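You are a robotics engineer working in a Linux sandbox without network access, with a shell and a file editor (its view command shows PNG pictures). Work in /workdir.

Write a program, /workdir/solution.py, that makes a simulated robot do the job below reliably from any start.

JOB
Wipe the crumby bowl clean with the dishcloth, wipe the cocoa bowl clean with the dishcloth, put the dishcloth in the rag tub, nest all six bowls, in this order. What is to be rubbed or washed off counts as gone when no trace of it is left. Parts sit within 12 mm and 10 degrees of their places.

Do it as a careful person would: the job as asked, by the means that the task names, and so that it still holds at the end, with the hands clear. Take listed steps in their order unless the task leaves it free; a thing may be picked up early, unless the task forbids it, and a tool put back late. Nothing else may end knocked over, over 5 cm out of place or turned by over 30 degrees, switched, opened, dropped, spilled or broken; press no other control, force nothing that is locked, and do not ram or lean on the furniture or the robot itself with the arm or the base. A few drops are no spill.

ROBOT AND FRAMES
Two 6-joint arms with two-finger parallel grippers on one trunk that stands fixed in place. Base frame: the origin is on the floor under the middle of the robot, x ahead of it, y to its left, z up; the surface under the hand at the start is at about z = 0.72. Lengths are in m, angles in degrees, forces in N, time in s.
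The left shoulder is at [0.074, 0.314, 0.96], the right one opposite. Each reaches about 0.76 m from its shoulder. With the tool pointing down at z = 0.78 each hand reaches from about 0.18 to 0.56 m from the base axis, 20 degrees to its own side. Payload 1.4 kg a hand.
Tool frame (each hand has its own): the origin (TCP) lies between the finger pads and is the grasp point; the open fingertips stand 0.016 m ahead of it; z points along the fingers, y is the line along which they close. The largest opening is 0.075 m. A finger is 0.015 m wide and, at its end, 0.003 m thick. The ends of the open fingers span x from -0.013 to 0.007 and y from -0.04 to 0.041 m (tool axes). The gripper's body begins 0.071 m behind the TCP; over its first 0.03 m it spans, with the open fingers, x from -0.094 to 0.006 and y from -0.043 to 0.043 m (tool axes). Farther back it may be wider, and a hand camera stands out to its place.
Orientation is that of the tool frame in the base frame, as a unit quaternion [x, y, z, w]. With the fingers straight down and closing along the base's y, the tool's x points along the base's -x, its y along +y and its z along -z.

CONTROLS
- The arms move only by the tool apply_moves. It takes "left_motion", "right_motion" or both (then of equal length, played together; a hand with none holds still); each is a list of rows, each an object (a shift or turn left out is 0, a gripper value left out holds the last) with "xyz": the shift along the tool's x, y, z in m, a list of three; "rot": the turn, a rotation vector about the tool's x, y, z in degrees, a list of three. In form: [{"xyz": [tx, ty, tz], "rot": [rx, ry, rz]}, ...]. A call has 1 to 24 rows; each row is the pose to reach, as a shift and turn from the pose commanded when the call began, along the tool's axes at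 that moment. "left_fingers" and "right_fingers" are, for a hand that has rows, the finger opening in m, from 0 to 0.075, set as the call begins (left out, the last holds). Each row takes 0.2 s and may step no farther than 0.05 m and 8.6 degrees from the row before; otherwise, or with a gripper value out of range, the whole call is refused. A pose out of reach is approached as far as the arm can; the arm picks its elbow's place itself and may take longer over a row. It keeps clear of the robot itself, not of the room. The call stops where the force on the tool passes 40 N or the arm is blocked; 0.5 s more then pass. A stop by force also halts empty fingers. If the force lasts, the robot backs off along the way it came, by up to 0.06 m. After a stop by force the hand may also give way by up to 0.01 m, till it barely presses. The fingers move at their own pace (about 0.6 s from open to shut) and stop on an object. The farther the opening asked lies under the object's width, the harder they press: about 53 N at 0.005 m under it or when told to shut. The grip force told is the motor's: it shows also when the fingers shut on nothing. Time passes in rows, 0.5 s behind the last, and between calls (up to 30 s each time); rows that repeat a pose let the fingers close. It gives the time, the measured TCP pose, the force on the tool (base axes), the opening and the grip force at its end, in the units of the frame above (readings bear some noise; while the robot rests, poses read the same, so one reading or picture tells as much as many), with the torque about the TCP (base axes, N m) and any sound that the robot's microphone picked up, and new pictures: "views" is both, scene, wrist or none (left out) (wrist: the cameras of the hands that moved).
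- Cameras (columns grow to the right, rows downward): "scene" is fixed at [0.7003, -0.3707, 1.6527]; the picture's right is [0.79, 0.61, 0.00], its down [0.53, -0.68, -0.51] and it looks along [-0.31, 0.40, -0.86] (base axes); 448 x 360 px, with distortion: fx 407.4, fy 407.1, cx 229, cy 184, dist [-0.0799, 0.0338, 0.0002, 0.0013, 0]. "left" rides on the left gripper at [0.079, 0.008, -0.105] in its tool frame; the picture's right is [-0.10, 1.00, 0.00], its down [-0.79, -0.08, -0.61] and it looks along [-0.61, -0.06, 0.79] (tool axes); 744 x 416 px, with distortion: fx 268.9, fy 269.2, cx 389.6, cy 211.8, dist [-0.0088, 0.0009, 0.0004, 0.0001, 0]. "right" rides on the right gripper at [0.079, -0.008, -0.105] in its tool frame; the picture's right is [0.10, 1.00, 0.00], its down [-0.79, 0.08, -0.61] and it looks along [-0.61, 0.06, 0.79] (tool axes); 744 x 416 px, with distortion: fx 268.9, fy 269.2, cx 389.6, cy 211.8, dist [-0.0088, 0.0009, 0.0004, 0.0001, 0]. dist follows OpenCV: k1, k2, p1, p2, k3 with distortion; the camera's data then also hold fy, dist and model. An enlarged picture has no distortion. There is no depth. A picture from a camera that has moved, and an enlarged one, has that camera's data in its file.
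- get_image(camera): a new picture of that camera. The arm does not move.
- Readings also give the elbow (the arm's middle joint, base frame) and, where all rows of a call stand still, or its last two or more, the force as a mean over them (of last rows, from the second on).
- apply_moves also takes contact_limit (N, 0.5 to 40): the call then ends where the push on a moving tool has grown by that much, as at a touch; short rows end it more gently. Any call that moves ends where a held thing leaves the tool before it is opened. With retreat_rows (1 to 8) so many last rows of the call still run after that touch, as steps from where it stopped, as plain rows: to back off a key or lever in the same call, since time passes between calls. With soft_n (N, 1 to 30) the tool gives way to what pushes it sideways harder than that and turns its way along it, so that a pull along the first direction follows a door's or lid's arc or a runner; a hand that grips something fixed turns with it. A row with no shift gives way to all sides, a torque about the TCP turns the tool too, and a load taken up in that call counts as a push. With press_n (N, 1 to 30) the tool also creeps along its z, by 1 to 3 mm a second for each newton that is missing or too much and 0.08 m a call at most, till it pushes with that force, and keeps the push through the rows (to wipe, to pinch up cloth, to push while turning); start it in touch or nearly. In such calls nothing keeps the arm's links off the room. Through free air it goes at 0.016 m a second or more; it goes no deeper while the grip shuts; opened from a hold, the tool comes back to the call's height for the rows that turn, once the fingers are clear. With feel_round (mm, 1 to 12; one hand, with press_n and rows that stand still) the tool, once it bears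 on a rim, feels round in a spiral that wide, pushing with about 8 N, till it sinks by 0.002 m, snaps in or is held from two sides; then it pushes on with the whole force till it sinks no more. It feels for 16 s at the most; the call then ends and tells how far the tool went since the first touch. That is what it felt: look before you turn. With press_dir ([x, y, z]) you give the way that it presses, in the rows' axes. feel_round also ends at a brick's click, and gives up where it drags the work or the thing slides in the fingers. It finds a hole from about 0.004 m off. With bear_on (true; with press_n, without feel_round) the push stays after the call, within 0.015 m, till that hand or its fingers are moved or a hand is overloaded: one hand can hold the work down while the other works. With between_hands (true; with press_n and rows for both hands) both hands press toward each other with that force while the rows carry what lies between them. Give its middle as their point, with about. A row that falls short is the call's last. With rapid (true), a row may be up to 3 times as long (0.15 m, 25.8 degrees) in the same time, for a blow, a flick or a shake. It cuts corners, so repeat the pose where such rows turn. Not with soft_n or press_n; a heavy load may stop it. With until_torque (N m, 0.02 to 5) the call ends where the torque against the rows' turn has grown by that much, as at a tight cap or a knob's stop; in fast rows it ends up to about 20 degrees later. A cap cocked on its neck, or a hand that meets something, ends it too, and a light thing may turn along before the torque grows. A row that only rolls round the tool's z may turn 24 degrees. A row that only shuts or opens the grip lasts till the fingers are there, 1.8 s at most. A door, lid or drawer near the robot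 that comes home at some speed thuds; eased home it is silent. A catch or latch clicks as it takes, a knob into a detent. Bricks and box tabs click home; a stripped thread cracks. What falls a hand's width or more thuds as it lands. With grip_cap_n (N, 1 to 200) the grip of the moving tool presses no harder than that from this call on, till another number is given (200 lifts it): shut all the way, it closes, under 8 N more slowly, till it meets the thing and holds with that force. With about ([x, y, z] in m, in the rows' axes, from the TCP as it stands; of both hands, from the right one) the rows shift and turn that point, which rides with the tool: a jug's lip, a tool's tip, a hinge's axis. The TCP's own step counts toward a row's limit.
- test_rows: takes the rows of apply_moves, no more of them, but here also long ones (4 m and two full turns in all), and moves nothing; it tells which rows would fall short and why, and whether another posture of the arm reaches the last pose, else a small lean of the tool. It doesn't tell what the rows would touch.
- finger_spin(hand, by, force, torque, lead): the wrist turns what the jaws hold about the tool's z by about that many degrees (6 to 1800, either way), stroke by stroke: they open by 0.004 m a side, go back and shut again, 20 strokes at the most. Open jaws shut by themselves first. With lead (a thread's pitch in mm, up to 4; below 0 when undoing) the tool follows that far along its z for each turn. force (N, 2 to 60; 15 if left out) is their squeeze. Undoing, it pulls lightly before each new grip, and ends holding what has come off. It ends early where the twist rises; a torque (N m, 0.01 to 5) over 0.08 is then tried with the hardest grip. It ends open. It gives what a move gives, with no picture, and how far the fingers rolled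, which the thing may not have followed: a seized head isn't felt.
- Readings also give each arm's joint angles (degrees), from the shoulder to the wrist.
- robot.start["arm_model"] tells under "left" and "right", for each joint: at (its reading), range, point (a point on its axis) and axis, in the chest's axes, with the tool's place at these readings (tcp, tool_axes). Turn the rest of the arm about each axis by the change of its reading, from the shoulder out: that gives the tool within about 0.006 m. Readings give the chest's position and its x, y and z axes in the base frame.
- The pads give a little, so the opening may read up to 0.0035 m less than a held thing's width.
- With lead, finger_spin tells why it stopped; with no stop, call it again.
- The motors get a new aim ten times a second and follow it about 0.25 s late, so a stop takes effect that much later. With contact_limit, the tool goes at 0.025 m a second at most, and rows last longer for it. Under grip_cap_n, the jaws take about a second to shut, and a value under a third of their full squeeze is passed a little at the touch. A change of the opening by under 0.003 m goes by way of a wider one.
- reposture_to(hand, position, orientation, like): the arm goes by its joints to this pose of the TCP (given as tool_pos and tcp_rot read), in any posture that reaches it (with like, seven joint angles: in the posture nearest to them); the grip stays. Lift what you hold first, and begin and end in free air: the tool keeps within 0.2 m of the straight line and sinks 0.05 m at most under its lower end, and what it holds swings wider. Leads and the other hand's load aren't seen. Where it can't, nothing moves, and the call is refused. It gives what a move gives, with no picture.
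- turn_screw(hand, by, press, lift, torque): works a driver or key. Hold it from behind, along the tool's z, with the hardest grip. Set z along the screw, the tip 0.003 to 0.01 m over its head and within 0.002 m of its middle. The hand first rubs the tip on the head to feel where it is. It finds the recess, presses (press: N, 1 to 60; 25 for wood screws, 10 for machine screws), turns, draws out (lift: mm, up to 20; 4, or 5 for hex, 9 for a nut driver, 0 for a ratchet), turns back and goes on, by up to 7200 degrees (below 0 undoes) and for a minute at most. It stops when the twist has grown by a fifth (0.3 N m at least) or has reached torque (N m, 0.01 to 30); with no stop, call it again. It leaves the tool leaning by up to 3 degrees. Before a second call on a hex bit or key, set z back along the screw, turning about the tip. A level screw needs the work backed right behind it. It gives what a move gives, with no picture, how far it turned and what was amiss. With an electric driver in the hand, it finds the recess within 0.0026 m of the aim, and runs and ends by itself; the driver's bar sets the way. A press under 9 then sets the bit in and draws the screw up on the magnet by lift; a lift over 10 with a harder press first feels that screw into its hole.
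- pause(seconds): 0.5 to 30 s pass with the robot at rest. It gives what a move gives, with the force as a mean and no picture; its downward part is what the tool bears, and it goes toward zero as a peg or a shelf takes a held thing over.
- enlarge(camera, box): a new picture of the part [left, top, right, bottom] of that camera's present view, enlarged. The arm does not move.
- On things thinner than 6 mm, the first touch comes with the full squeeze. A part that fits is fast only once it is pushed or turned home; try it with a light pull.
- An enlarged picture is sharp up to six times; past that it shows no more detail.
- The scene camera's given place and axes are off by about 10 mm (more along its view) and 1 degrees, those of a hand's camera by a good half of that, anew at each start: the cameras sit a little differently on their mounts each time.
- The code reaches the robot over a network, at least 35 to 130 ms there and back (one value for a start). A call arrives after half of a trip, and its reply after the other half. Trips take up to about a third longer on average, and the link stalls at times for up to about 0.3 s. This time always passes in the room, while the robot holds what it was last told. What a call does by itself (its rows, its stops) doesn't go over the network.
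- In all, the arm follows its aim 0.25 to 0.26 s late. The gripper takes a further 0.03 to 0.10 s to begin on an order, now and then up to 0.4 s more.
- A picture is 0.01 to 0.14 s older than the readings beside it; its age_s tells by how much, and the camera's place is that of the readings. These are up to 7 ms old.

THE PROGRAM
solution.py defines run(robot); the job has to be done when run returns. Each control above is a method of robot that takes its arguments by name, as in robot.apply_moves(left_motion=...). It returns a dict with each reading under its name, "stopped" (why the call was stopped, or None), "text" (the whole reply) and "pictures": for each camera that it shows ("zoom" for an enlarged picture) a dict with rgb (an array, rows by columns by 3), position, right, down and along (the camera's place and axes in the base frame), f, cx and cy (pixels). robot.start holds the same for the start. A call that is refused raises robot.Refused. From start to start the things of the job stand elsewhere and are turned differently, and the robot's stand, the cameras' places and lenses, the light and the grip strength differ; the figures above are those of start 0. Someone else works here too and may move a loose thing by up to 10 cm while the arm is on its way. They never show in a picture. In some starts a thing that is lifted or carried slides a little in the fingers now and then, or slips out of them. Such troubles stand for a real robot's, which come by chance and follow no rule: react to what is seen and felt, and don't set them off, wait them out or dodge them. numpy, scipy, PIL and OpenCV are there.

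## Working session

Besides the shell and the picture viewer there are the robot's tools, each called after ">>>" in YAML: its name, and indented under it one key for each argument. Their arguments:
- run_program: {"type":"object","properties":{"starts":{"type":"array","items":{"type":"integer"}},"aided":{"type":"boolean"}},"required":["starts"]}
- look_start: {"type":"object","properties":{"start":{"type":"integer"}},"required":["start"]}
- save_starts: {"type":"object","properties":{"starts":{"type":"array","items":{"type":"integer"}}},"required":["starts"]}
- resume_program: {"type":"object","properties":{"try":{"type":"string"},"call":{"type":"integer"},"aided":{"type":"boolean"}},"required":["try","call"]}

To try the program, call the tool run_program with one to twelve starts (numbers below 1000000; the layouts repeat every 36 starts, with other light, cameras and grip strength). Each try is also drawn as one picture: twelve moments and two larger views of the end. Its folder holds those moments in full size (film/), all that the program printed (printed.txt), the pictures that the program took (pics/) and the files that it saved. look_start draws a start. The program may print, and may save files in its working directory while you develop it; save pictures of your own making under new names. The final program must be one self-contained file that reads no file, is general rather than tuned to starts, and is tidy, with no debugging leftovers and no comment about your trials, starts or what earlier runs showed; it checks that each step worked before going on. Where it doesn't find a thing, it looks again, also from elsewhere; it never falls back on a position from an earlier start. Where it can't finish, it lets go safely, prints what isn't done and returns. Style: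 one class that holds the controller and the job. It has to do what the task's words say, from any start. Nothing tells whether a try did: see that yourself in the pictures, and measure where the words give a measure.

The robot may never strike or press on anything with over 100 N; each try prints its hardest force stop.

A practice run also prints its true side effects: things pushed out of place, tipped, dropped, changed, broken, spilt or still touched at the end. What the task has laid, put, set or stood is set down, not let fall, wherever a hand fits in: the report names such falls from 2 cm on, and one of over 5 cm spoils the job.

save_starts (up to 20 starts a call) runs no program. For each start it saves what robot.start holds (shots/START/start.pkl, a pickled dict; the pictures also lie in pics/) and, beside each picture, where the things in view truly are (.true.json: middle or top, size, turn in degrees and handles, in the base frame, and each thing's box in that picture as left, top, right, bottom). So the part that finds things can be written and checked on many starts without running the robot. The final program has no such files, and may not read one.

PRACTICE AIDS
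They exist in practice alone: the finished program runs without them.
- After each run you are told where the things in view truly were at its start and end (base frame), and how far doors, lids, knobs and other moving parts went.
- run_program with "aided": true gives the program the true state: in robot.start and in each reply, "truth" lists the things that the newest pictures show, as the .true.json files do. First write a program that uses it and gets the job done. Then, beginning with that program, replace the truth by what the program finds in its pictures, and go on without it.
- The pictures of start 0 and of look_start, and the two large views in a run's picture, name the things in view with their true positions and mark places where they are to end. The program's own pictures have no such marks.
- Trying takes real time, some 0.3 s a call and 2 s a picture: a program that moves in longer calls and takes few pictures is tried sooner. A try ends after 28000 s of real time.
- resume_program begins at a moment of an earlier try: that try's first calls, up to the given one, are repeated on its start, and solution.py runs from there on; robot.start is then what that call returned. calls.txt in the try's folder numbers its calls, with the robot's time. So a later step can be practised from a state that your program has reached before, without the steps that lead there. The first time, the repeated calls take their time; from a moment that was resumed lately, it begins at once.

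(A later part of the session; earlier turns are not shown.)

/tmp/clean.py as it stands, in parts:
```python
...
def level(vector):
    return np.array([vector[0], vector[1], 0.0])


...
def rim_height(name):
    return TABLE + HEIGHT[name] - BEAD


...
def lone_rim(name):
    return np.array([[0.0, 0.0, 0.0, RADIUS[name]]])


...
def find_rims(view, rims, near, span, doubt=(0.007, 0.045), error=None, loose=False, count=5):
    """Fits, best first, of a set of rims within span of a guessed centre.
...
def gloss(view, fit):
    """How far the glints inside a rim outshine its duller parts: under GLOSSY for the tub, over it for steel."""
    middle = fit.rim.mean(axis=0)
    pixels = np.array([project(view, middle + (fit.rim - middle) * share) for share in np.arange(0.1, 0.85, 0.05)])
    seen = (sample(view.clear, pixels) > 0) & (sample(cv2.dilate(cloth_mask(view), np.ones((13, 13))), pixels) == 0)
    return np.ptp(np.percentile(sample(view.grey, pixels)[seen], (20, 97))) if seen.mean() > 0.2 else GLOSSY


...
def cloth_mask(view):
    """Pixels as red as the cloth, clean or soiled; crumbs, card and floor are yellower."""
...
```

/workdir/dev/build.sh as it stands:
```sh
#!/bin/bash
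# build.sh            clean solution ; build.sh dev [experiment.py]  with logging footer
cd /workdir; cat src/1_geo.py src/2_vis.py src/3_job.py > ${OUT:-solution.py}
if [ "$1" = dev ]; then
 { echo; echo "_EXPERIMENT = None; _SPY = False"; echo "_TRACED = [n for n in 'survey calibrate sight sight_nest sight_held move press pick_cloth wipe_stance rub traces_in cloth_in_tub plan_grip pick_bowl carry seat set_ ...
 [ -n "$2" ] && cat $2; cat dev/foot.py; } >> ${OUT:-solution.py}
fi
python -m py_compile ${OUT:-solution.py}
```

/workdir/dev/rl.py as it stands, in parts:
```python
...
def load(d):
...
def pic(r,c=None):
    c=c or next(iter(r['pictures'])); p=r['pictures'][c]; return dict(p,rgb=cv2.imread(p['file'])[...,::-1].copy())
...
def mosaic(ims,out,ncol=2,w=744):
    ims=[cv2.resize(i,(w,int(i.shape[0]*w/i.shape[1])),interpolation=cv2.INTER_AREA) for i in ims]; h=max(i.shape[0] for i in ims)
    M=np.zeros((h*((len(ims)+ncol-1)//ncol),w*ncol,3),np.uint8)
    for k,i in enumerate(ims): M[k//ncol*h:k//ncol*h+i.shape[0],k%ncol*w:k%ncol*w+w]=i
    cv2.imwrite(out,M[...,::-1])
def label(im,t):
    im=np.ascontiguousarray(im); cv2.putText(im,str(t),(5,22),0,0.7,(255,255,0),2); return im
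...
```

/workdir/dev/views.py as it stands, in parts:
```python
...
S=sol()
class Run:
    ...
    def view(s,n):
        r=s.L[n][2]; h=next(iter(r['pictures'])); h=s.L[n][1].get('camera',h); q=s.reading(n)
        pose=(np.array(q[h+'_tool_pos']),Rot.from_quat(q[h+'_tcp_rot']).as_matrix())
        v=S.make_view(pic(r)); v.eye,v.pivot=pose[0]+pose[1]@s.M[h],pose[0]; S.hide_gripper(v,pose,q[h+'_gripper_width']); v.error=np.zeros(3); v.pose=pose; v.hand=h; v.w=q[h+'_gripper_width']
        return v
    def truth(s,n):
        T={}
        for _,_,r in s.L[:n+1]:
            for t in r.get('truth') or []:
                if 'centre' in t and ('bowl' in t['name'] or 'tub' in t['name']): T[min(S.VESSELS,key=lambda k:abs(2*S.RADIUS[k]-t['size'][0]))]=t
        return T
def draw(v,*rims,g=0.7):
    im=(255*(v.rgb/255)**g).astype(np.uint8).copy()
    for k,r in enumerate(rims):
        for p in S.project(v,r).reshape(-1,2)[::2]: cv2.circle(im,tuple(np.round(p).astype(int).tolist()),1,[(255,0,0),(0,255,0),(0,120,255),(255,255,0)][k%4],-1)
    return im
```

```bash
cd /workdir && grep -v " move " runs/012_start1/dbg.txt | cut -c1-220
```

```text
5-5 t4 calibrate right -> None [85.459, -13.669, -113.78]
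10-10 t17 calibrate left -> None [79.058, 7.28, -100.277]
0-19 t47 survey -> True coc[-1, -4] dis[9, 8] lar[-8, 0] tin[-10, -5] med[-2, -8] rag[-2, 0] sma[2, -4] cru[-2, -4]
21-21 t56 sight crumby bowl -> fit[565.3, -10.1, 777.9] tilt[-1.4, -0.2] s0.75 v0.90 err[2.3, -0.1, 0.4] E1,-0.8,-0.1
21-21 t56 sight cocoa bowl -> fit[414.0, -231.2, 770.4] tilt[-1.4, 0.9] s0.68 v0.56 err[-9.0, -2.2, -1.6] E-0,-1.0,0.3
21-21 t56 sight large prep bowl -> None  E-0,-1.0,0.3
21-21 t56 sight medium prep bowl -> None  E-0,-1.0,0.3
21-21 t56 sight tiny prep bowl -> fit[368.5, -22.0, 750.3] tilt[-1.5, -0.2] s1.02 v1.00 err[1.5, 3.0, -3.7] E-2,-1.2,0.1
21-21 t56 sight rag tub -> fit[733.1, -249.0, 799.3] tilt[-1.8, 0.0] s0.75 v0.79 err[-11.9, -0.0, 5.8] E2,-1.5,0.1
19-21 t56 look_round crumby bowl -> None 
21-21 t56 wipe_stance right crumby bowl -> (-1.050, 0.349) 
19-21 t56 bring_within_reach crumby bowl -> None 
21-21 t56 wipe_stance right cocoa bowl -> (-1.379, 0.000) 
21-21 t56 bring_within_reach cocoa bowl -> None 
23-23 t60 sight cocoa bowl -> None  E2,-1.5,0.1
23-23 t60 sight_cloth -> cloth[ 0.415 -0.405] a0.0116 w1.00 
25-25 t62 sight cocoa bowl -> None  E2,-1.5,0.1
25-25 t62 sight_cloth -> cloth[ 0.417 -0.406] a0.0115 w1.00 
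26-27 t67 press right 7 -> True [0.4167, -0.4055, 0.7377] F[-2.1, 0.4, 9.0] w0.0599 
27-28 t69 press right 5 -> True [0.4196, -0.4035, 0.7376] F[-0.4, 0.9, 8.6] w0.0066 
21-29 t70 pick_cloth right -> None 
29-29 t70 wipe_stance right crumby bowl -> (-1.050, 0.349) 
31-31 t73 sight crumby bowl -> fit[565.5, -8.7, 777.5] tilt[-1.7, -0.5] s0.85 v0.59 err[2.5, 1.3, 0.0] E1,-1.5,-0.1
33-33 t75 sight crumby bowl -> fit[565.1, -10.7, 775.4] tilt[-1.2, 0.3] s0.79 v0.57 err[2.1, -0.7, -2.1] E0,-1.4,0.0
34-35 t78 press right 5 -> True [0.5644, -0.0104, 0.744] F[-5.2, -2.0, 3.2] w0.0064 
35-36 t83 press right 5 -> True [0.5789, 0.0108, 0.7419] F[-7.0, -1.4, 7.6] w0.0063 
36-37 t88 press right 5 -> True [0.5649, -0.0297, 0.7411] F[2.3, -0.2, 10.0] w0.0063 
31-39 t91 rub right crumby bowl -> True 
41-41 t94 sight crumby bowl -> fit[573.2, -28.6, 777.8] tilt[-1.2, -1.3] s0.89 v0.46 err[8.2, 4.4, 0.3] E0,-1.4,0.0
39-42 t94 traces_in crumby bowl 0 -> ([], True) 
21-42 t94 wipe crumby bowl -> True 
42-42 t94 wipe_stance right cocoa bowl -> (-1.379, 0.000) 
44-44 t97 sight cocoa bowl -> fit[422.4, -230.0, 770.7] tilt[0.3, 0.6] s0.98 v0.74 err[-0.6, -1.0, -1.3] E-0,-0.7,0.3
46-46 t98 sight cocoa bowl -> fit[422.9, -231.0, 770.4] tilt[0.1, 0.5] s0.93 v0.68 err[-0.1, -2.0, -1.6] E-1,-0.4,0.4
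47-48 t101 press right 5 -> True [0.4229, -0.2289, 0.7407] F[-0.1, 0.6, 4.5] w0.0051 
48-49 t107 press right 5 -> True [0.4361, -0.2218, 0.7396] F[-4.6, 0.8, 8.4] w0.0051 
49-50 t112 press right 5 -> True [0.4186, -0.2385, 0.7397] F[-2.8, -0.5, 8.7] w0.0051 
44-51 t113 rub right cocoa bowl -> True 
53-53 t116 sight cocoa bowl -> fit[431.8, -227.6, 770.4] tilt[-1.1, -1.2] s0.85 v0.52 err[8.8, 1.4, -1.6] E-1,-0.7,-0.3
51-54 t116 traces_in cocoa bowl 0 -> (arr22, True) 
54-54 t116 wipe_stance right cocoa bowl -> (-1.378, 0.000) 
56-56 t119 sight cocoa bowl -> fit[422.3, -228.8, 771.3] tilt[-0.1, 0.8] s1.01 v0.68 err[-0.7, 0.2, -0.7] E-1,-0.5,0.2
58-58 t120 sight cocoa bowl -> fit[423.0, -229.6, 770.5] tilt[0.2, 0.4] s0.94 v0.67 err[0.0, -0.6, -1.5] E-1,-0.2,0.3
59-60 t123 press right 5 -> True [0.4234, -0.2285, 0.7408] F[0.0, 1.3, 6.2] w0.0053 
60-61 t128 press right 5 -> True [0.4396, -0.2179, 0.7397] F[-3.0, 1.4, 7.2] w0.0053 
61-62 t134 press right 5 -> True [0.4163, -0.2382, 0.7398] F[-4.6, -1.5, 8.8] w0.0053 
56-63 t135 rub right cocoa bowl -> True 
65-65 t137 sight cocoa bowl -> fit[429.1, -225.5, 772.0] tilt[-0.6, -0.4] s0.88 v0.53 err[6.1, 3.5, -0.0] E-1,-0.4,-0.0
63-66 t137 traces_in cocoa bowl 1 -> ([[0.04, -0.017, 0.0], [0.04, -0.016, 0.0]], True) 
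66-66 t137 wipe_stance right cocoa bowl -> (-1.372, 0.000) 
68-68 t140 sight cocoa bowl -> fit[422.3, -228.4, 771.0] tilt[0.1, 0.6] s1.02 v0.70 err[-0.7, 0.6, -1.0] E-1,-0.2,0.2
70-70 t142 sight cocoa bowl -> fit[422.8, -230.5, 770.2] tilt[0.3, 0.2] s0.93 v0.68 err[-0.2, -1.5, -1.8] E-1,0.0,0.2
71-72 t145 press right 5 -> True [0.4244, -0.2298, 0.7411] F[0.1, 0.7, 4.6] w0.0053 
72-73 t150 press right 5 -> True [0.4395, -0.2211, 0.7398] F[-3.0, 0.5, 7.7] w0.0053 
73-74 t156 press right 5 -> True [0.416, -0.2388, 0.7401] F[-3.7, -1.5, 9.2] w0.0053 
68-76 t158 rub right cocoa bowl -> True 
79-79 t164 sight cocoa bowl -> fit[419.7, -232.7, 775.2] tilt[-1.3, 1.8] s0.84 v0.80 err[-3.3, -3.7, 3.2] E-3,-2.2,0.9
76-80 t164 traces_in cocoa bowl 2 -> ([], True) 
42-80 t164 wipe cocoa bowl -> True 
83-83 t172 sight rag tub -> None  E-1,0.0,0.2
85-85 t177 sight rag tub -> fit[745.4, -259.4, 797.7] tilt[-1.4, 0.0] s0.65 v0.83 err[0.4, -10.4, 4.2] E1,-0.5,0.1
83-85 t177 relocate right rag tub -> None 
87-87 t180 sight rag tub -> None  E1,-0.5,0.1
89-89 t182 sight rag tub -> fit[749.7, -257.1, 796.7] tilt[-1.2, -0.9] s0.58 v0.70 err[4.7, -8.1, 3.2] E1,-0.5,0.1
87-89 t182 relocate right rag tub -> None 
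91-91 t185 sight rag tub -> None  E1,-0.5,0.1
93-93 t188 sight rag tub -> fit[740.2, -255.4, 802.9] tilt[0.4, 0.4] s0.52 v0.66 err[-4.8, -6.4, 9.4] E1,-0.5,0.1
91-93 t188 relocate right rag tub -> None 
95-95 t191 sight rag tub -> None  E1,-0.5,0.1
97-97 t196 sight rag tub -> fit[737.7, -255.1, 806.1] tilt[1.5, 0.4] s0.58 v0.72 err[-7.3, -6.1, 12.6] E1,-0.5,0.1
95-97 t196 relocate right rag tub -> None 
99-99 t200 sight rag tub -> None  E1,-0.5,0.1
101-101 t205 sight rag tub -> fit[744.7, -258.2, 800.9] tilt[-0.5, -0.4] s0.66 v0.82 err[-0.3, -9.2, 7.4] E4,-0.5,-0.1
99-101 t205 relocate right rag tub -> None 
103-103 t208 sight rag tub -> None  E4,-0.5,-0.1
105-105 t211 sight rag tub -> fit[744.4, -257.9, 799.8] tilt[-0.6, -0.2] s0.62 v0.70 err[-0.6, -8.9, 6.3] E5,-0.6,-0.1
103-105 t211 relocate right rag tub -> None 
107-108 t218 let_go right 0.050 -> None TRUE [0.565, -0.033] 
105-109 t220 put_aside right -> None 
cpu 56
```

```bash
cd /workdir; for s in 2 7 8 15 17 20 29 35; do echo == $s; grep "sight rag tub" runs/012_start$s/dbg.txt | cut -c1-120 | tail -12 | head -3; grep -c "rub right" runs/012_start$s/dbg.txt; done; python dev/rl.py 012_start1 2 83 85 87 54 66 80
```

```text
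== 2
91-91 t198 sight rag tub -> None  E1,1.5,4.4
93-93 t203 sight rag tub -> None  E1,1.5,4.4
123-123 t297 sight rag tub -> None  E5,-1.5,4.2
4
== 7
118-118 t224 sight rag tub -> None  E3,-1.8,1.2
120-120 t229 sight rag tub -> fit[679.7, -109.0, 805.4] tilt[-0.2, 3.6] s0.70 v0.62 err[-3.3, -4.0, 11.9] E7,-1.1,2.2
122-122 t233 sight rag tub -> None  E7,-1.1,2.2
2
== 8
124-124 t236 sight rag tub -> None  E5,-0.6,1.6
126-126 t241 sight rag tub -> None  E5,-0.6,1.6
156-156 t340 sight rag tub -> None  E0,-1.5,3.0
3
== 15
63-63 t128 sight rag tub -> None  E-4,2.8,-1.9
65-65 t130 sight rag tub -> None  E-4,2.8,-1.9
77-77 t160 sight rag tub -> None  E1,2.1,-4.2
3
== 17
57-57 t117 sight rag tub -> None  E-2,0.2,-2.5
59-59 t120 sight rag tub -> None  E-2,0.2,-2.5
89-89 t211 sight rag tub -> None  E-0,1.3,-2.6
3
== 20
90-90 t207 sight rag tub -> None  E-5,2.1,-4.3
92-92 t210 sight rag tub -> None  E-5,2.1,-4.3
112-112 t274 sight rag tub -> None  E-4,1.3,-4.2
4
== 29
92-92 t200 sight rag tub -> None  E0,0.8,1.1
94-94 t204 sight rag tub -> fit[614.0, -326.4, 802.7] tilt[0.1, 2.1] s0.55 v0.69 err[-2.0, 1.6, 9.2] E0,0.8,1.1
96-96 t210 sight rag tub -> None  E0,0.8,1.1
5
== 35
102-102 t194 sight rag tub -> None  E2,-0.5,0.5
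104-104 t199 sight rag tub -> None  E2,-0.5,0.5
124-124 t262 sight rag tub -> None  E2,-0.4,0.3
2
```

View /workdir/dev/a.png

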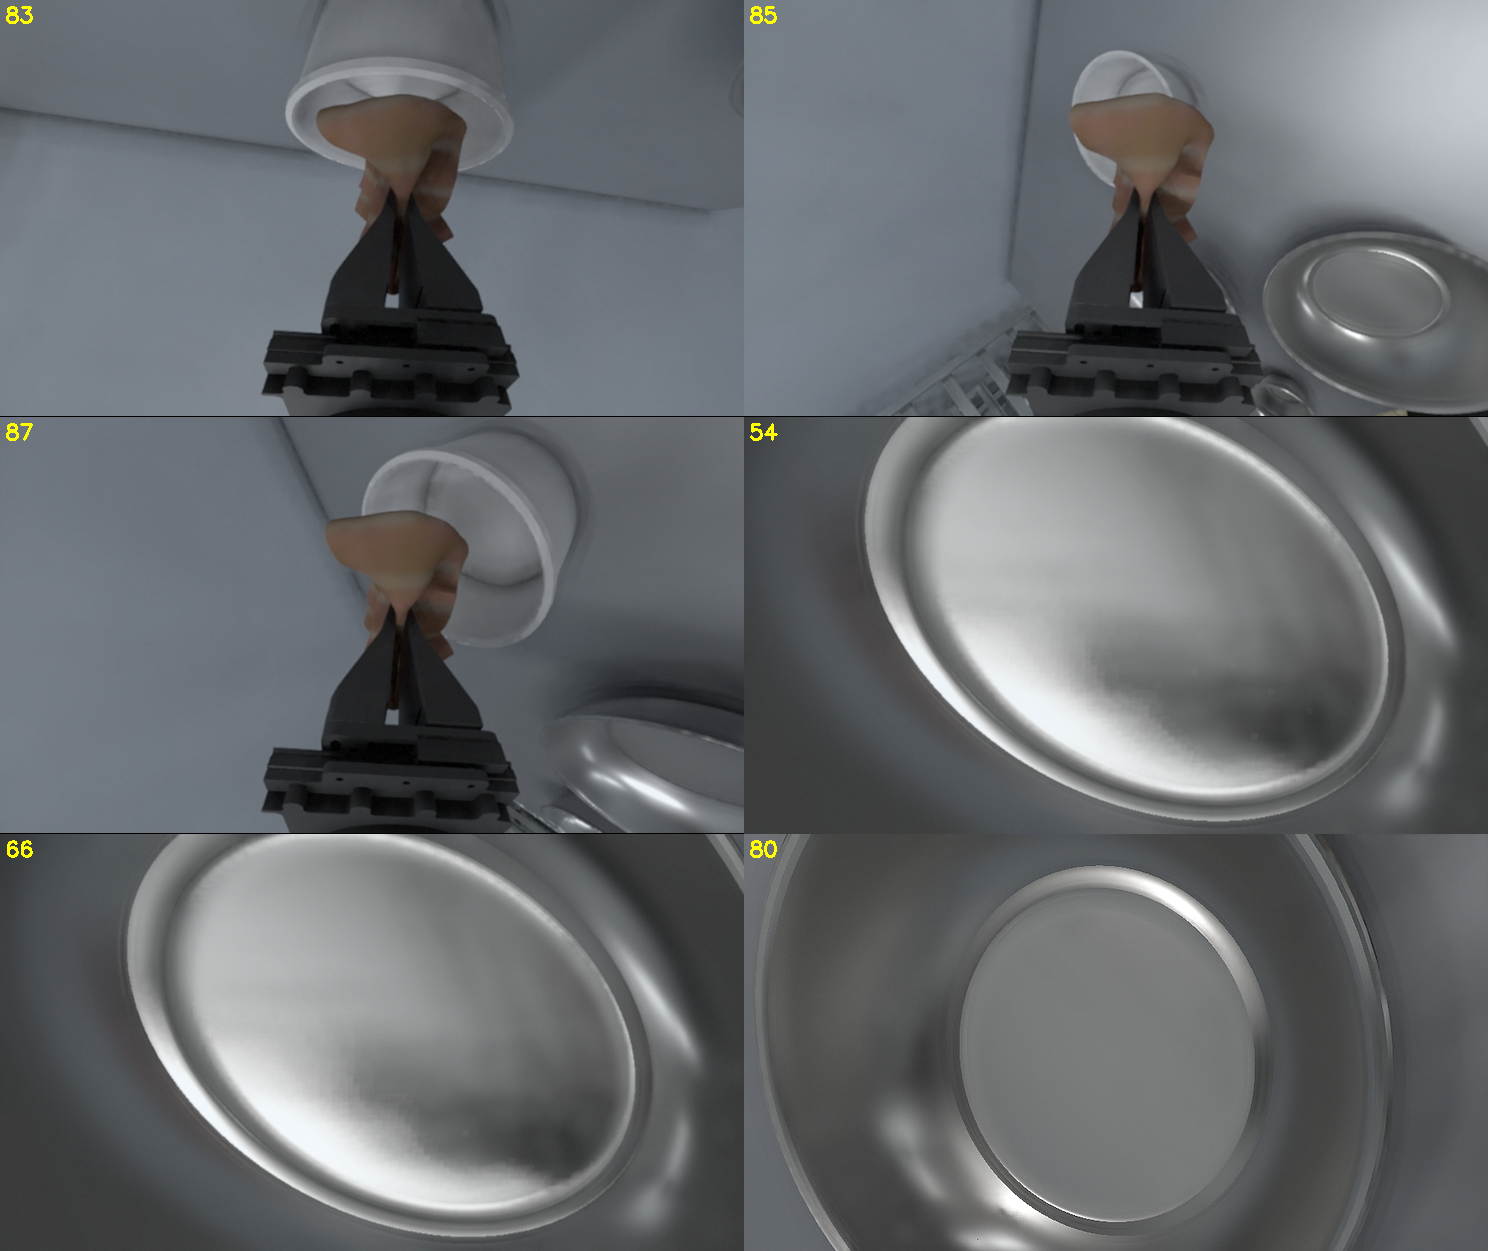

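```bash
cd /workdir && export OMP_NUM_THREADS=1 && cat > dev/t_tub.py <<'E'
from views import *
ims=[]
for run,ns in [('012_start1',(83,85,87)),('012_start2',(91,93)),('012_start15',(63,65)),('012_start17',(57,59)),('012_start20',(90,92)),('012_start35',(102,104)),('012_start8',(124,126)),('012_start29',(92,))]:
    R=Run(run)
    for n in ns:
        v=R.view(n); m=cv2.dilate(S.cloth_mask(v),np.ones((7,7)))>0; v.clear[m]=0
        t=R.truth(n)[S.TUB]['centre']; near=S.level(t)+S.UP*S.rim_height(S.TUB)
        f=S.find_rims(v,S.lone_rim(S.TUB),near,0.03)[0]
        print(run,n,np.round((f.centre-near)*1000),f'{f.score:.2f} seen {f.seen:.2f} gloss {S.gloss(v,f):.2f}')
        im=draw(v,f.rim); im[m&(np.indices(m.shape).sum(0)%4==0)]=(0,255,0); ims.append(label(im,f'{run[9:]}:{n}'))
mosaic(ims,'dev/a.png',4,450)
E
python dev/t_tub.py
```

```text
012_start1 83 [-1.  2.  5.] 0.76 seen 0.88 gloss 0.73
012_start1 85 [  1. -10.   5.] 0.67 seen 0.81 gloss 0.54
012_start1 87 [-1.  0.  6.] 0.73 seen 0.82 gloss 0.59
012_start2 91 [ 1. 19. -7.] 0.10 seen 0.91 gloss 0.50
012_start2 93 [ 5.  6. 13.] 0.56 seen 0.70 gloss 0.81
012_start15 63 [-0. -3.  2.] 0.78 seen 0.73 gloss 0.66
012_start15 65 [-4. -7.  6.] 0.40 seen 0.88 gloss 0.68
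012_start17 57 [-1.  3.  3.] 1.02 seen 0.66 gloss 0.62
012_start17 59 [-4.  5.  8.] 0.45 seen 0.76 gloss 0.67
012_start20 90 [-0.  2. -0.] 0.86 seen 0.59 gloss 0.65
012_start20 92 [-2. -1.  4.] 0.56 seen 1.00 gloss 0.63
012_start35 102 [-1.  4.  7.] 0.70 seen 0.59 gloss 0.85
012_start35 104 [ 0. 10.  0.] 0.29 seen 0.74 gloss 0.76
012_start8 124 [-2. -1. 14.] 0.69 seen 0.91 gloss 1.05
012_start8 126 [-6.  2. 19.] 0.34 seen 0.57 gloss 0.53
012_start29 92 [-0. -1.  7.] 0.87 seen 0.76 gloss 0.71
```

View /workdir/dev/a.png

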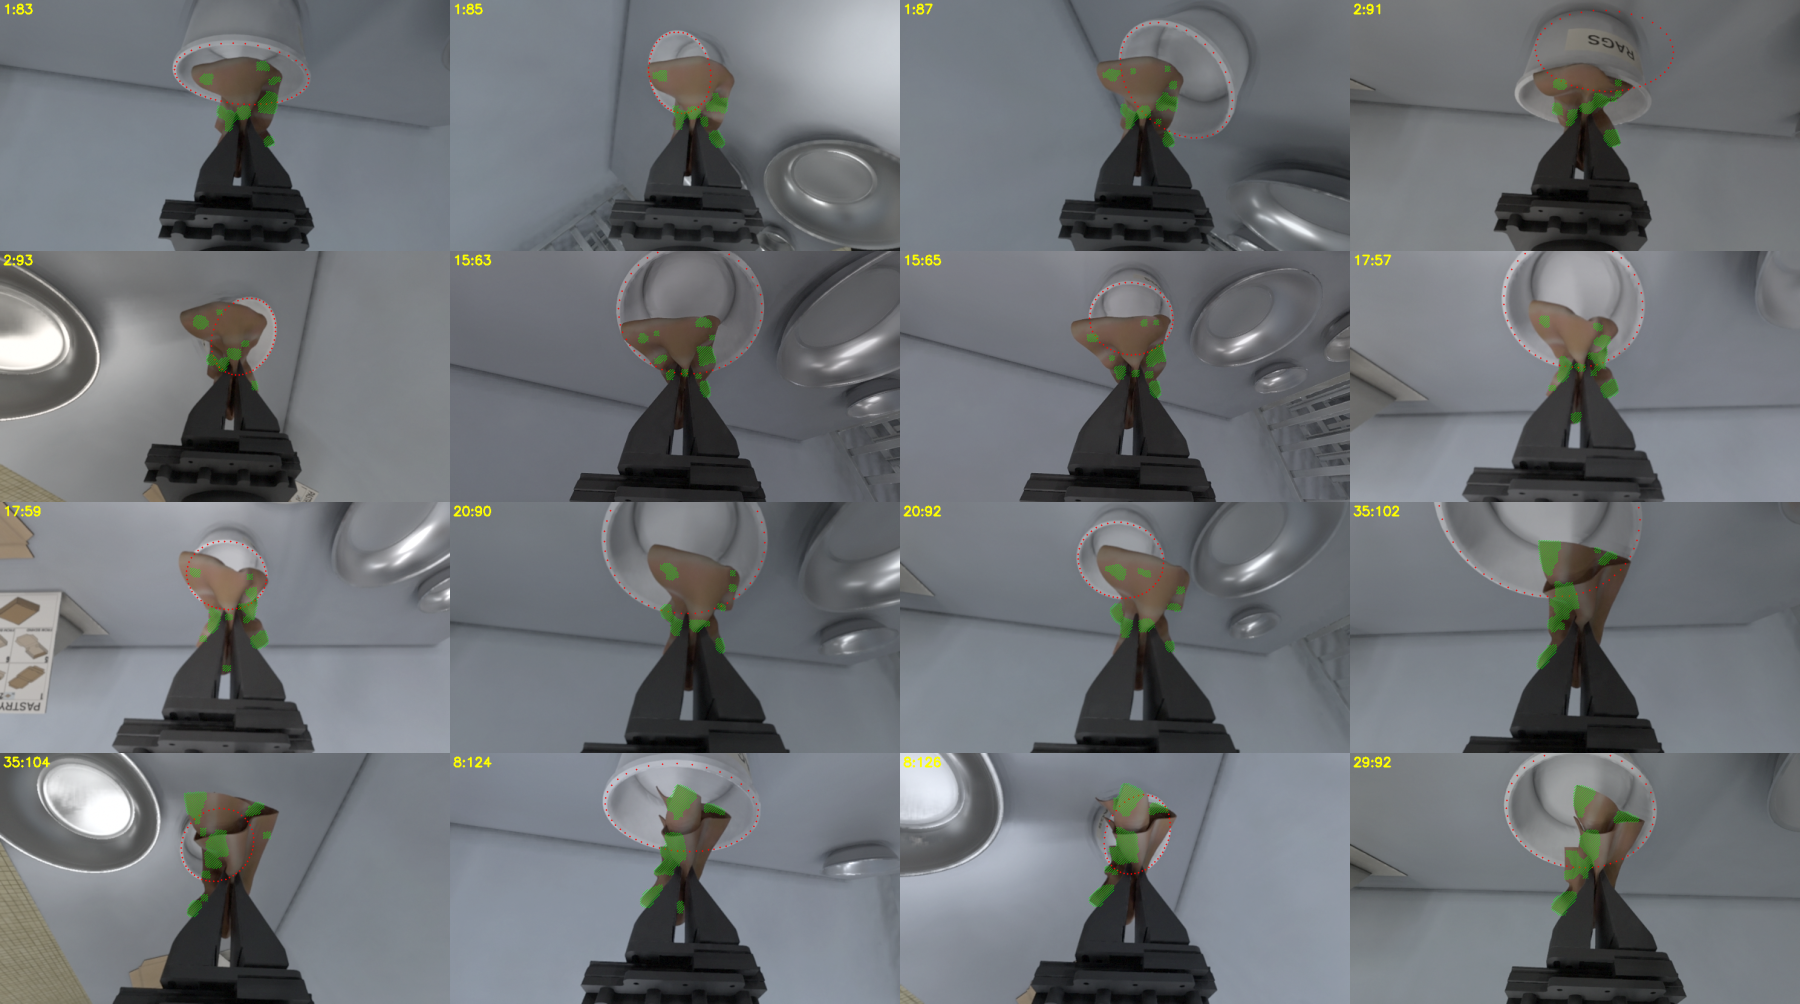

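```bash
cd /workdir && cat runs/012_start24/dbg.txt | cut -c1-200; for s in 2 7 20; do echo == $s; tail -8 runs/012_start$s/dbg.txt | cut -c1-200; done
```

```text
0-1 t2 move left -> True err[-1.3, -0.8, -1.9] z0.9781 w0.0746 
1-2 t4 move right -> True err[0.1, -2.0, -0.4] z0.9796 w0.0751 
3-4 t6 move right -> True err[0.6, -1.2, -4.5] z0.9755 w0.0751 
5-5 t6 calibrate right -> None [80.86, -3.812, -99.842]
5-6 t16 move right -> True err[-5.0, 2.3, 0.8] z0.9808 w0.0751 
6-7 t17 move left -> True err[1.6, -0.5, -1.3] z0.9787 w0.0746 
8-9 t19 move left -> True err[0.4, -0.9, 1.1] z0.9811 w0.0746 
10-10 t19 calibrate left -> None [78.374, 11.858, -101.587]
10-11 t29 move left -> True err[-2.5, 0.0, -3.5] z0.9965 w0.0746 
12-13 t31 move left -> True err[3.0, 3.0, -0.1] z0.9799 w0.0746 
14-15 t40 move left -> True err[-1.2, -3.4, 2.9] z0.9829 w0.0746 
15-16 t44 move right -> True err[6.8, -2.5, 1.9] z1.0019 w0.0751 
17-18 t46 move right -> True err[-4.8, 1.7, -1.3] z0.9787 w0.0751 
0-19 t46 survey -> True dis[-2, -14] tin[2, 1] sma[-1, -7] lar[0, -3] rag[-3, -16] coc[8, -2] cru[3, 3] med[-1, 0]
19-20 t56 move right -> True err[4.2, -0.6, 1.2] z0.9812 w0.0751 
20-21 t58 move left -> True err[-0.4, -1.6, -3.3] z0.951 w0.0746 
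22-22 t58 sight crumby bowl -> fit[561.6, 138.8, 775.4] tilt[1.5, 2.5] s0.75 v0.90 err[-1.4, -1.2, -2.1] E-1,0.3,2.1
22-22 t58 sight cocoa bowl -> fit[424.0, -73.9, 770.3] tilt[1.8, 2.7] s1.00 v0.36 err[4.0, -4.9, -1.7] E-1,0.3,2.1
22-22 t58 sight large prep bowl -> fit[423.8, 355.5, 772.6] tilt[1.2, 1.3] s0.94 v0.77 err[-3.2, -9.5, 4.6] E1,0.7,1.8
22-22 t58 sight medium prep bowl -> fit[645.4, 393.0, 762.1] tilt[1.8, 5.0] s0.58 v0.41 err[-15.6, -6.0, -1.9] E1,0.7,1.8
22-22 t58 sight tiny prep bowl -> fit[394.8, 185.7, 739.7] tilt[-2.0, -1.6] s0.74 v0.49 err[13.8, -15.3, -14.3] E1,0.7,1.8
22-22 t58 sight rag tub -> fit[625.0, -137.0, 804.8] tilt[0.9, 1.2] s1.04 v1.00 err[1.0, 5.0, 11.3] E6,0.8,1.5
19-22 t58 look_round crumby bowl -> None 
22-22 t58 plan_grip tiny prep bowl -> (left, 2.618, 1, 0.332) 
22-23 t61 move left -> True err[2.6, 1.2, 3.8] z0.8599 w0.0315 
24-24 t61 sight tiny prep bowl -> fit[379.7, 202.2, 756.1] tilt[1.0, 4.0] s0.86 v0.94 err[-1.3, 1.2, 2.1] E4,0.9,2.5
24-25 t62 move left -> True err[-1.7, 1.1, -0.2] z0.7928 w0.0315 
26-26 t62 sight tiny prep bowl -> fit[382.5, 203.1, 756.8] tilt[1.0, 2.2] s0.80 v0.82 err[1.5, 2.1, 2.8] E4,0.9,2.4
26-27 t64 move left -> True err[-0.0, 0.4, -1.3] z0.7556 w0.0315 
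28-29 t66 move left -> True err[-7.1, -0.5, -3.2] z0.7789 w0.0071 
30-30 t66 sight_held left -> None p[-9.1, -0.5, 1.9] a[-21.6, 5.2] w0.0071 F50.2
22-30 t66 pick_bowl tiny prep bowl -> left 
30-32 t71 move left -> True err[-2.0, -0.5, 3.8] z0.8402 w0.007 
30-32 t71 carry left -> True 
32-33 t72 move left -> True err[5.0, 0.5, 0.2] z0.7636 w0.007 
33-34 t74 move left -> True err[5.1, 1.6, 4.1] z0.7637 w0.007 
34-35 t75 let_go left 0.016 -> None TRUE [0.563, 0.14] 
35-36 t77 move left -> True err[-2.2, -3.2, -2.5] z0.8251 w0.0156 
32-36 t77 set_down left -> None TRUE [0.563, 0.14] 
32-36 t77 stand left -> None 
22-36 t77 transfer tiny prep bowl -> True 
36-37 t80 move left -> True err[0.7, -3.8, -3.9] z0.958 w0.0156 
38-38 t80 sight crumby bowl -> fit[559.6, 142.9, 781.7] tilt[2.4, 2.7] s0.83 v0.78 err[-3.4, 2.9, 4.2] E4,1.5,2.5
38-38 t80 sight cocoa bowl -> None  E4,1.5,2.5
38-38 t80 sight large prep bowl -> fit[417.7, 351.6, 779.6] tilt[2.1, 1.8] s0.83 v0.55 err[-3.3, -6.4, 11.6] E7,1.7,2.2
38-38 t80 sight medium prep bowl -> None  E7,1.7,2.2
38-38 t80 sight tiny prep bowl -> None  E7,1.7,2.2
38-38 t80 sight rag tub -> None  E7,1.7,2.2
36-38 t80 look_round crumby bowl -> None 
38-39 t84 move left -> True err[-1.8, 2.2, 1.8] z0.9818 w0.0156 
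cpu 34
== 2
291-292 t813 move right -> True err[1.5, -1.6, 5.0] z0.875 w0.0044 
293 !! ["right hand out of reach, approached as far as the arm can: row 3 (row 3: the arm would meet the robot's body; short by 0.004 m and 0.0 degrees)"]
292-293 t815 move right -> False err[-0.4, 0.0, 49.7] z0.7977 w0.0044 
293-294 t816 let_go right 0.050 -> None TRUE [0.579, -0.027] 
294-295 t817 move right -> True err[-8.8, 3.6, -0.7] z0.8493 w0.0501 
290-295 t817 put_aside right -> None 
295-296 t820 move right -> True err[0.7, -1.4, -1.3] z0.9787 w0.0501 
cpu 386
== 7
149-150 t309 move left -> True err[1.9, -1.0, 4.9] z0.9849 w0.0146 
150-151 t313 move right -> True err[-3.6, 1.4, -1.2] z0.8688 w0.0032 
151-152 t315 move right -> True err[-3.2, -1.7, -0.7] z0.7473 w0.0032 
152-153 t316 let_go right 0.050 -> None TRUE [0.432, 0.161] 
153-154 t317 move right -> True err[5.8, -1.5, 2.5] z0.8525 w0.0497 
149-154 t317 put_aside right -> None 
154-155 t321 move right -> True err[0.8, 0.1, -2.1] z0.9779 w0.0497 
cpu 95
== 20
213-214 t574 move left -> True err[0.0, 1.4, -1.1] z0.9789 w0.0749 
215-216 t586 move left -> True err[1.9, -1.6, -1.6] z0.9784 w0.0749 
216-217 t590 move right -> True err[-0.5, 1.9, 0.5] z1.0005 w0.006 
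218-219 t592 move right -> True err[4.2, 3.0, -1.8] z0.9782 w0.0061 
202-220 t592 survey -> True rag[-5, -9] cru[12, 0] sma[4, 3] dis[0, 0] coc[1, -3] lar[2, -2] tin[12, -5] med[-6, -2]
202-220 t592 search rag tub -> None 
200-220 t592 relocate right rag tub -> None 
cpu 295
```

```bash
cd /workdir && for s in 2 7 8 15 17 20 29 35; do echo == $s; grep -E "survey|traces_in|pick_cloth|press right [79] |!!|SOUND|transfer|secure|rub right" runs/012_start$s/dbg.txt | cut -c1-170 | awk '/survey/{n++; if(n>1) next} {print}'; done
```

```text
== 2
0-19 t47 survey -> True coc[5, 11] lar[-5, -2] tin[5, -1] dis[4, -6] sma[10, -2] rag[-5, 2] cru[-6, -10] med[-4, -13]
26-27 t71 press right 7 -> True [0.4121, -0.4164, 0.7394] F[-3.0, 2.0, 9.9] w0.06 
35-36 t90 press right 9 -> True [0.4106, -0.3982, 0.737] F[-1.8, 1.9, 11.3] w0.0599 
36-37 t92 press right 7 -> True [0.4119, -0.3961, 0.7364] F[-3.4, 0.6, 9.9] w0.005 
21-38 t94 pick_cloth right -> None 
40-48 t116 rub right crumby bowl -> True 
48-51 t118 traces_in crumby bowl 0 -> ([], True) 
53-60 t138 rub right cocoa bowl -> True 
60-63 t140 traces_in cocoa bowl 0 -> (arr18, True) 
65-72 t160 rub right cocoa bowl -> True 
72-75 t162 traces_in cocoa bowl 1 -> (arr21, True) 
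77-84 t183 rub right cocoa bowl -> True 
84-88 t190 traces_in cocoa bowl 2 -> ([], True) 
293 !! ["right hand out of reach, approached as far as the arm can: row 3 (row 3: the arm would meet the robot's body; short by 0.004 m and 0.0 degrees)"]
== 7
0-28 t72 survey -> True dis[7, -10] coc[-3, 1] tin[-3, 3] cru[-4, -2] lar[-7, 1] sma[8, -6] med[3, -7] rag[-5, 4]
30-44 t102 transfer tiny prep bowl -> True 
46-62 t126 transfer large prep bowl -> True 
64-78 t152 transfer crumby bowl -> True 
86-87 t167 press right 7 -> True [0.4135, -0.255, 0.7382] F[-3.0, 0.2, 9.1] w0.06 
80-89 t171 pick_cloth right -> None 
91-100 t194 rub right crumby bowl -> True 
100-103 t196 traces_in crumby bowl 0 -> ([], True) 
105-113 t217 rub right cocoa bowl -> True 
113-116 t220 traces_in cocoa bowl 0 -> ([], True) 
== 8
0-19 t50 survey -> True dis[-3, -15] lar[10, 0] tin[-3, 0] sma[2, -5] rag[-5, -6] coc[12, -1] cru[-2, -1] med[-1, -5]
22-36 t85 transfer large prep bowl -> True 
38-56 t116 transfer tiny prep bowl -> True 
58-73 t142 transfer crumby bowl -> True 
81-82 t157 press right 7 -> True [0.4145, -0.3082, 0.738] F[-1.5, -0.1, 8.8] w0.0604 
75-84 t161 pick_cloth right -> None 
86-95 t183 rub right crumby bowl -> True 
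95-98 t185 traces_in crumby bowl 0 -> ([], True) 
100-107 t206 rub right cocoa bowl -> True 
107-110 t209 traces_in cocoa bowl 0 -> ([[0.001, -0.018, 0.0]], True) 
112-119 t229 rub right cocoa bowl -> True 
119-122 t232 traces_in cocoa bowl 1 -> ([], True) 
== 15
0-10 t18 survey -> True cru[11, -2] rag[4, -9] tin[11, 0] dis[-6, -13] lar[-11, 4] coc[10, -9] med[-6, 2] sma[-21, -2]
16-17 t40 press right 7 -> True [0.2674, -0.2986, 0.7368] F[-2.9, 0.6, 10.7] w0.0598 
10-19 t44 pick_cloth right -> None 
21-29 t66 rub right crumby bowl -> True 
29-32 t68 traces_in crumby bowl 0 -> ([], True) 
34-41 t88 rub right cocoa bowl -> True 
41-44 t91 traces_in cocoa bowl 0 -> (arr5, True) 
46-53 t111 rub right cocoa bowl -> True 
53-60 t120 traces_in cocoa bowl 1 -> ([], True) 
== 17
0-10 t19 survey -> True cru[-4, -1] rag[0, 5] lar[-6, 1] med[-8, -4] dis[6, -15] coc[-6, 2] sma[-4, -7] tin[-4, -15]
15-16 t38 press right 7 -> True [0.2696, -0.4418, 0.7389] F[-1.8, 0.3, 9.5] w0.06 
10-18 t42 pick_cloth right -> None 
20-28 t64 rub right crumby bowl -> True 
28-31 t66 traces_in crumby bowl 0 -> ([], True) 
33-40 t87 rub right cocoa bowl -> True 
40-43 t90 traces_in cocoa bowl 0 -> (arr9, True) 
45-52 t110 rub right cocoa bowl -> True 
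52-55 t112 traces_in cocoa bowl 1 -> ([], True) 
== 20
0-28 t76 survey -> True rag[11, 9] cru[7, -1] sma[2, 1] dis[0, -4] coc[0, -12] lar[1, -2] tin[0, -4] med[-5, -3]
34-35 t96 press right 7 -> True [0.3144, -0.392, 0.7367] F[-0.7, 0.7, 10.0] w0.06 
28-37 t103 pick_cloth right -> None 
39-47 t124 rub right crumby bowl -> True 
47-50 t126 traces_in crumby bowl 0 -> ([], True) 
52-59 t147 rub right cocoa bowl -> True 
59-62 t150 traces_in cocoa bowl 0 -> (arr4, True) 
64-71 t170 rub right cocoa bowl -> True 
71-74 t172 traces_in cocoa bowl 1 -> (arr14, True) 
76-83 t192 rub right cocoa bowl -> True 
83-87 t199 traces_in cocoa bowl 2 -> ([], True) 
== 29
0-19 t48 survey -> True rag[2, 9] dis[6, 2] coc[0, 7] med[-1, 2] sma[1, 5] cru[-11, 3] lar[-5, 0] tin[-2, -7]
24-25 t69 press right 7 -> True [0.3674, -0.4572, 0.7382] F[-1.6, 0.8, 7.7] w0.0599 
19-27 t73 pick_cloth right -> None 
29-37 t94 rub right crumby bowl -> True 
37-40 t98 traces_in crumby bowl 0 -> ([], True) 
42-49 t118 rub right cocoa bowl -> True 
49-52 t120 traces_in cocoa bowl 0 -> ([[0.022, -0.026, 0.0], [0.022, -0.026, 0.0]], True) 
54-61 t140 rub right cocoa bowl -> True 
61-64 t143 traces_in cocoa bowl 1 -> ([[0.028, -0.025, 0.0], [-0.001, -0.015, 0.0]], True) 
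66-73 t162 rub right cocoa bowl -> True 
73-76 t165 traces_in cocoa bowl 2 -> (arr7, True) 
78-85 t185 rub right cocoa bowl -> True 
85-89 t192 traces_in cocoa bowl 3 -> ([], True) 
== 35
0-28 t70 survey -> True dis[-1, -6] coc[13, 7] rag[-6, 2] lar[-6, 10] cru[8, 8] tin[-10, 7] sma[-18, 7] med[-9, 6]
30-45 t99 transfer tiny prep bowl -> True 
47-63 t125 transfer crumby bowl -> True 
71-72 t140 press right 7 -> True [0.4158, -0.3041, 0.7385] F[-2.3, -0.8, 9.0] w0.06 
65-74 t144 pick_cloth right -> None 
76-84 t165 rub right crumby bowl -> True 
84-87 t167 traces_in crumby bowl 0 -> ([], True) 
89-97 t188 rub right cocoa bowl -> True 
97-100 t190 traces_in cocoa bowl 0 -> ([], True) 
```

```bash
cd /workdir && cat dev/t_tr.py | head -50; python dev/rl.py 012_start2 3 63 75 88; cp dev/a.png dev/b.png; python - <<'E'
import sys; sys.path.insert(0,'dev')
from rl import *
ims=[]
for run,n in [('2',63),('2',75),('2',88),('8',110),('15',44),('17',43),('17',55),('20',62),('20',74),('29',52),('29',64),('29',76)]:
    L=load('012_start'+run); im=pic(L[n][2])['rgb']; ims.append(label(im,f'{run}:{n}'))
    print(im.shape,end=' ')
mosaic(ims,'dev/a.png',3,660)
E
```

```text
import sys; sys.path.insert(0,'dev')
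from views import *
def blob(ch):
    out=[]
    for sg in (2.0,3.5):
        g=cv2.GaussianBlur(ch,(0,0),sg); xx,yy,xy=(cv2.Sobel(g,-1,a,b)*sg**2/4 for a,b in ((2,0),(0,2),(1,1)))
        gx,gy=(cv2.Sobel(g,-1,a,b)*sg/8 for a,b in ((1,0),(0,1)))
        m,d=(xx+yy)/2,np.hypot((xx-yy)/2,xy); out.append(4*(m-1.6*d-0.5*np.hypot(gx,gy)))
    return np.max(out,axis=0)
def depth(rgbflat):
    c=np.log(rgbflat.astype(np.float32)+10)
    return [blob(c[...,2]-c[...,0]),blob(c.mean(2)),blob(c[...,2]*1.5-c[...,0]*.5)]
ims=[]
for f in ('004_start0/pics/001','004_start0/pics/002','004_start0/pics/005','004_start0/pics/010'):
    rgb=cv2.imread(f'runs/{f}_zoom.png')[...,::-1]; rgb=cv2.resize(rgb,None,fx=1.5,fy=1.5); d=depth(rgb)
    h,w=rgb.shape[:2]; cy,cx={'001':(.62,.45),'002':(.62,.5),'005':(.48,.5),'010':(.7,.66)}[f[-3:]]; y,x=int(cy*h),int(cx*w); sl=np.s_[max(0,y-150):y+150,x-150:x+150]
    ims+=[rgb[sl]]+[np.dstack([np.clip(k[sl]*255/.08,0,255).astype(np.uint8)]*3) for k in d]
for s in (0,3,5,10,17,20):
    R=Run(f'011_start{s}'); res=[]
    for n,(nm,k,r) in enumerate(R.L):
        if nm!='enlarge': continue
        l=[l for l in R.dbg if l.startswith(f'{n-1}-{n-1} ')and' sight ' in l][0]; name=' '.join(l.split()[3:5]); c=np.array(eval(re.search(r'fit(\[.*?\])',l)[1]))/1000; t=np.radians(eval(re.search(r'tilt(\[.*?\])',l)[1]))
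        v=R.view(n); cc=np.log(cv2.GaussianBlur(v.rgb,(0,0),2).astype(np.float32)+6); wm=cc[...,0]-cc[...,2]; v.clear[cv2.dilate(cv2.morphologyEx((wm-np.percentile(wm,30)>.22).astype(np.uint8),cv2.MORPH_OPEN,np.ones((21,21))),np.ones((21,21)))>0]=0
        reach=S.RADIUS[name]*.58; axis=np.arange(-reach-.008,reach+.008,.0004); off=np.stack(np.meshgrid(axis,axis,[0.]),-1)[:,:,0]
        px=S.project(v,S.tilted(c-S.UP*(S.HEIGHT[name]-.004)+off,t,v.pivot)); ins=np.linalg.norm(off,axis=-1)<reach; us=ins&(cv2.erode(S.sample(v.clear,px),np.ones((15,15)))>0)
        flat=S.sample(v.rgb.astype(np.float32),px); d=depth(flat); res.append(f'{name[:2]}'+'/'.join(f'{k[us].max()*1000:.0f}' for k in d))
        if len(res)==1 and s in (0,10) or (s==10 and n==99) or (s==3 and n==97): ims+=[flat.astype(np.uint8)]+[np.dstack([np.clip(k*us*255/.08,0,255).astype(np.uint8)]*3) for k in d]
    print(s,*res)
mosaic(ims,'dev/a.png',8,235)
(417, 744, 3) (417, 744, 3) (417, 744, 3) (417, 744, 3) (417, 744, 3) (417, 744, 3) (417, 744, 3) (417, 744, 3) (417, 744, 3) (417, 744, 3) (417, 744, 3) (417, 744, 3) 
```

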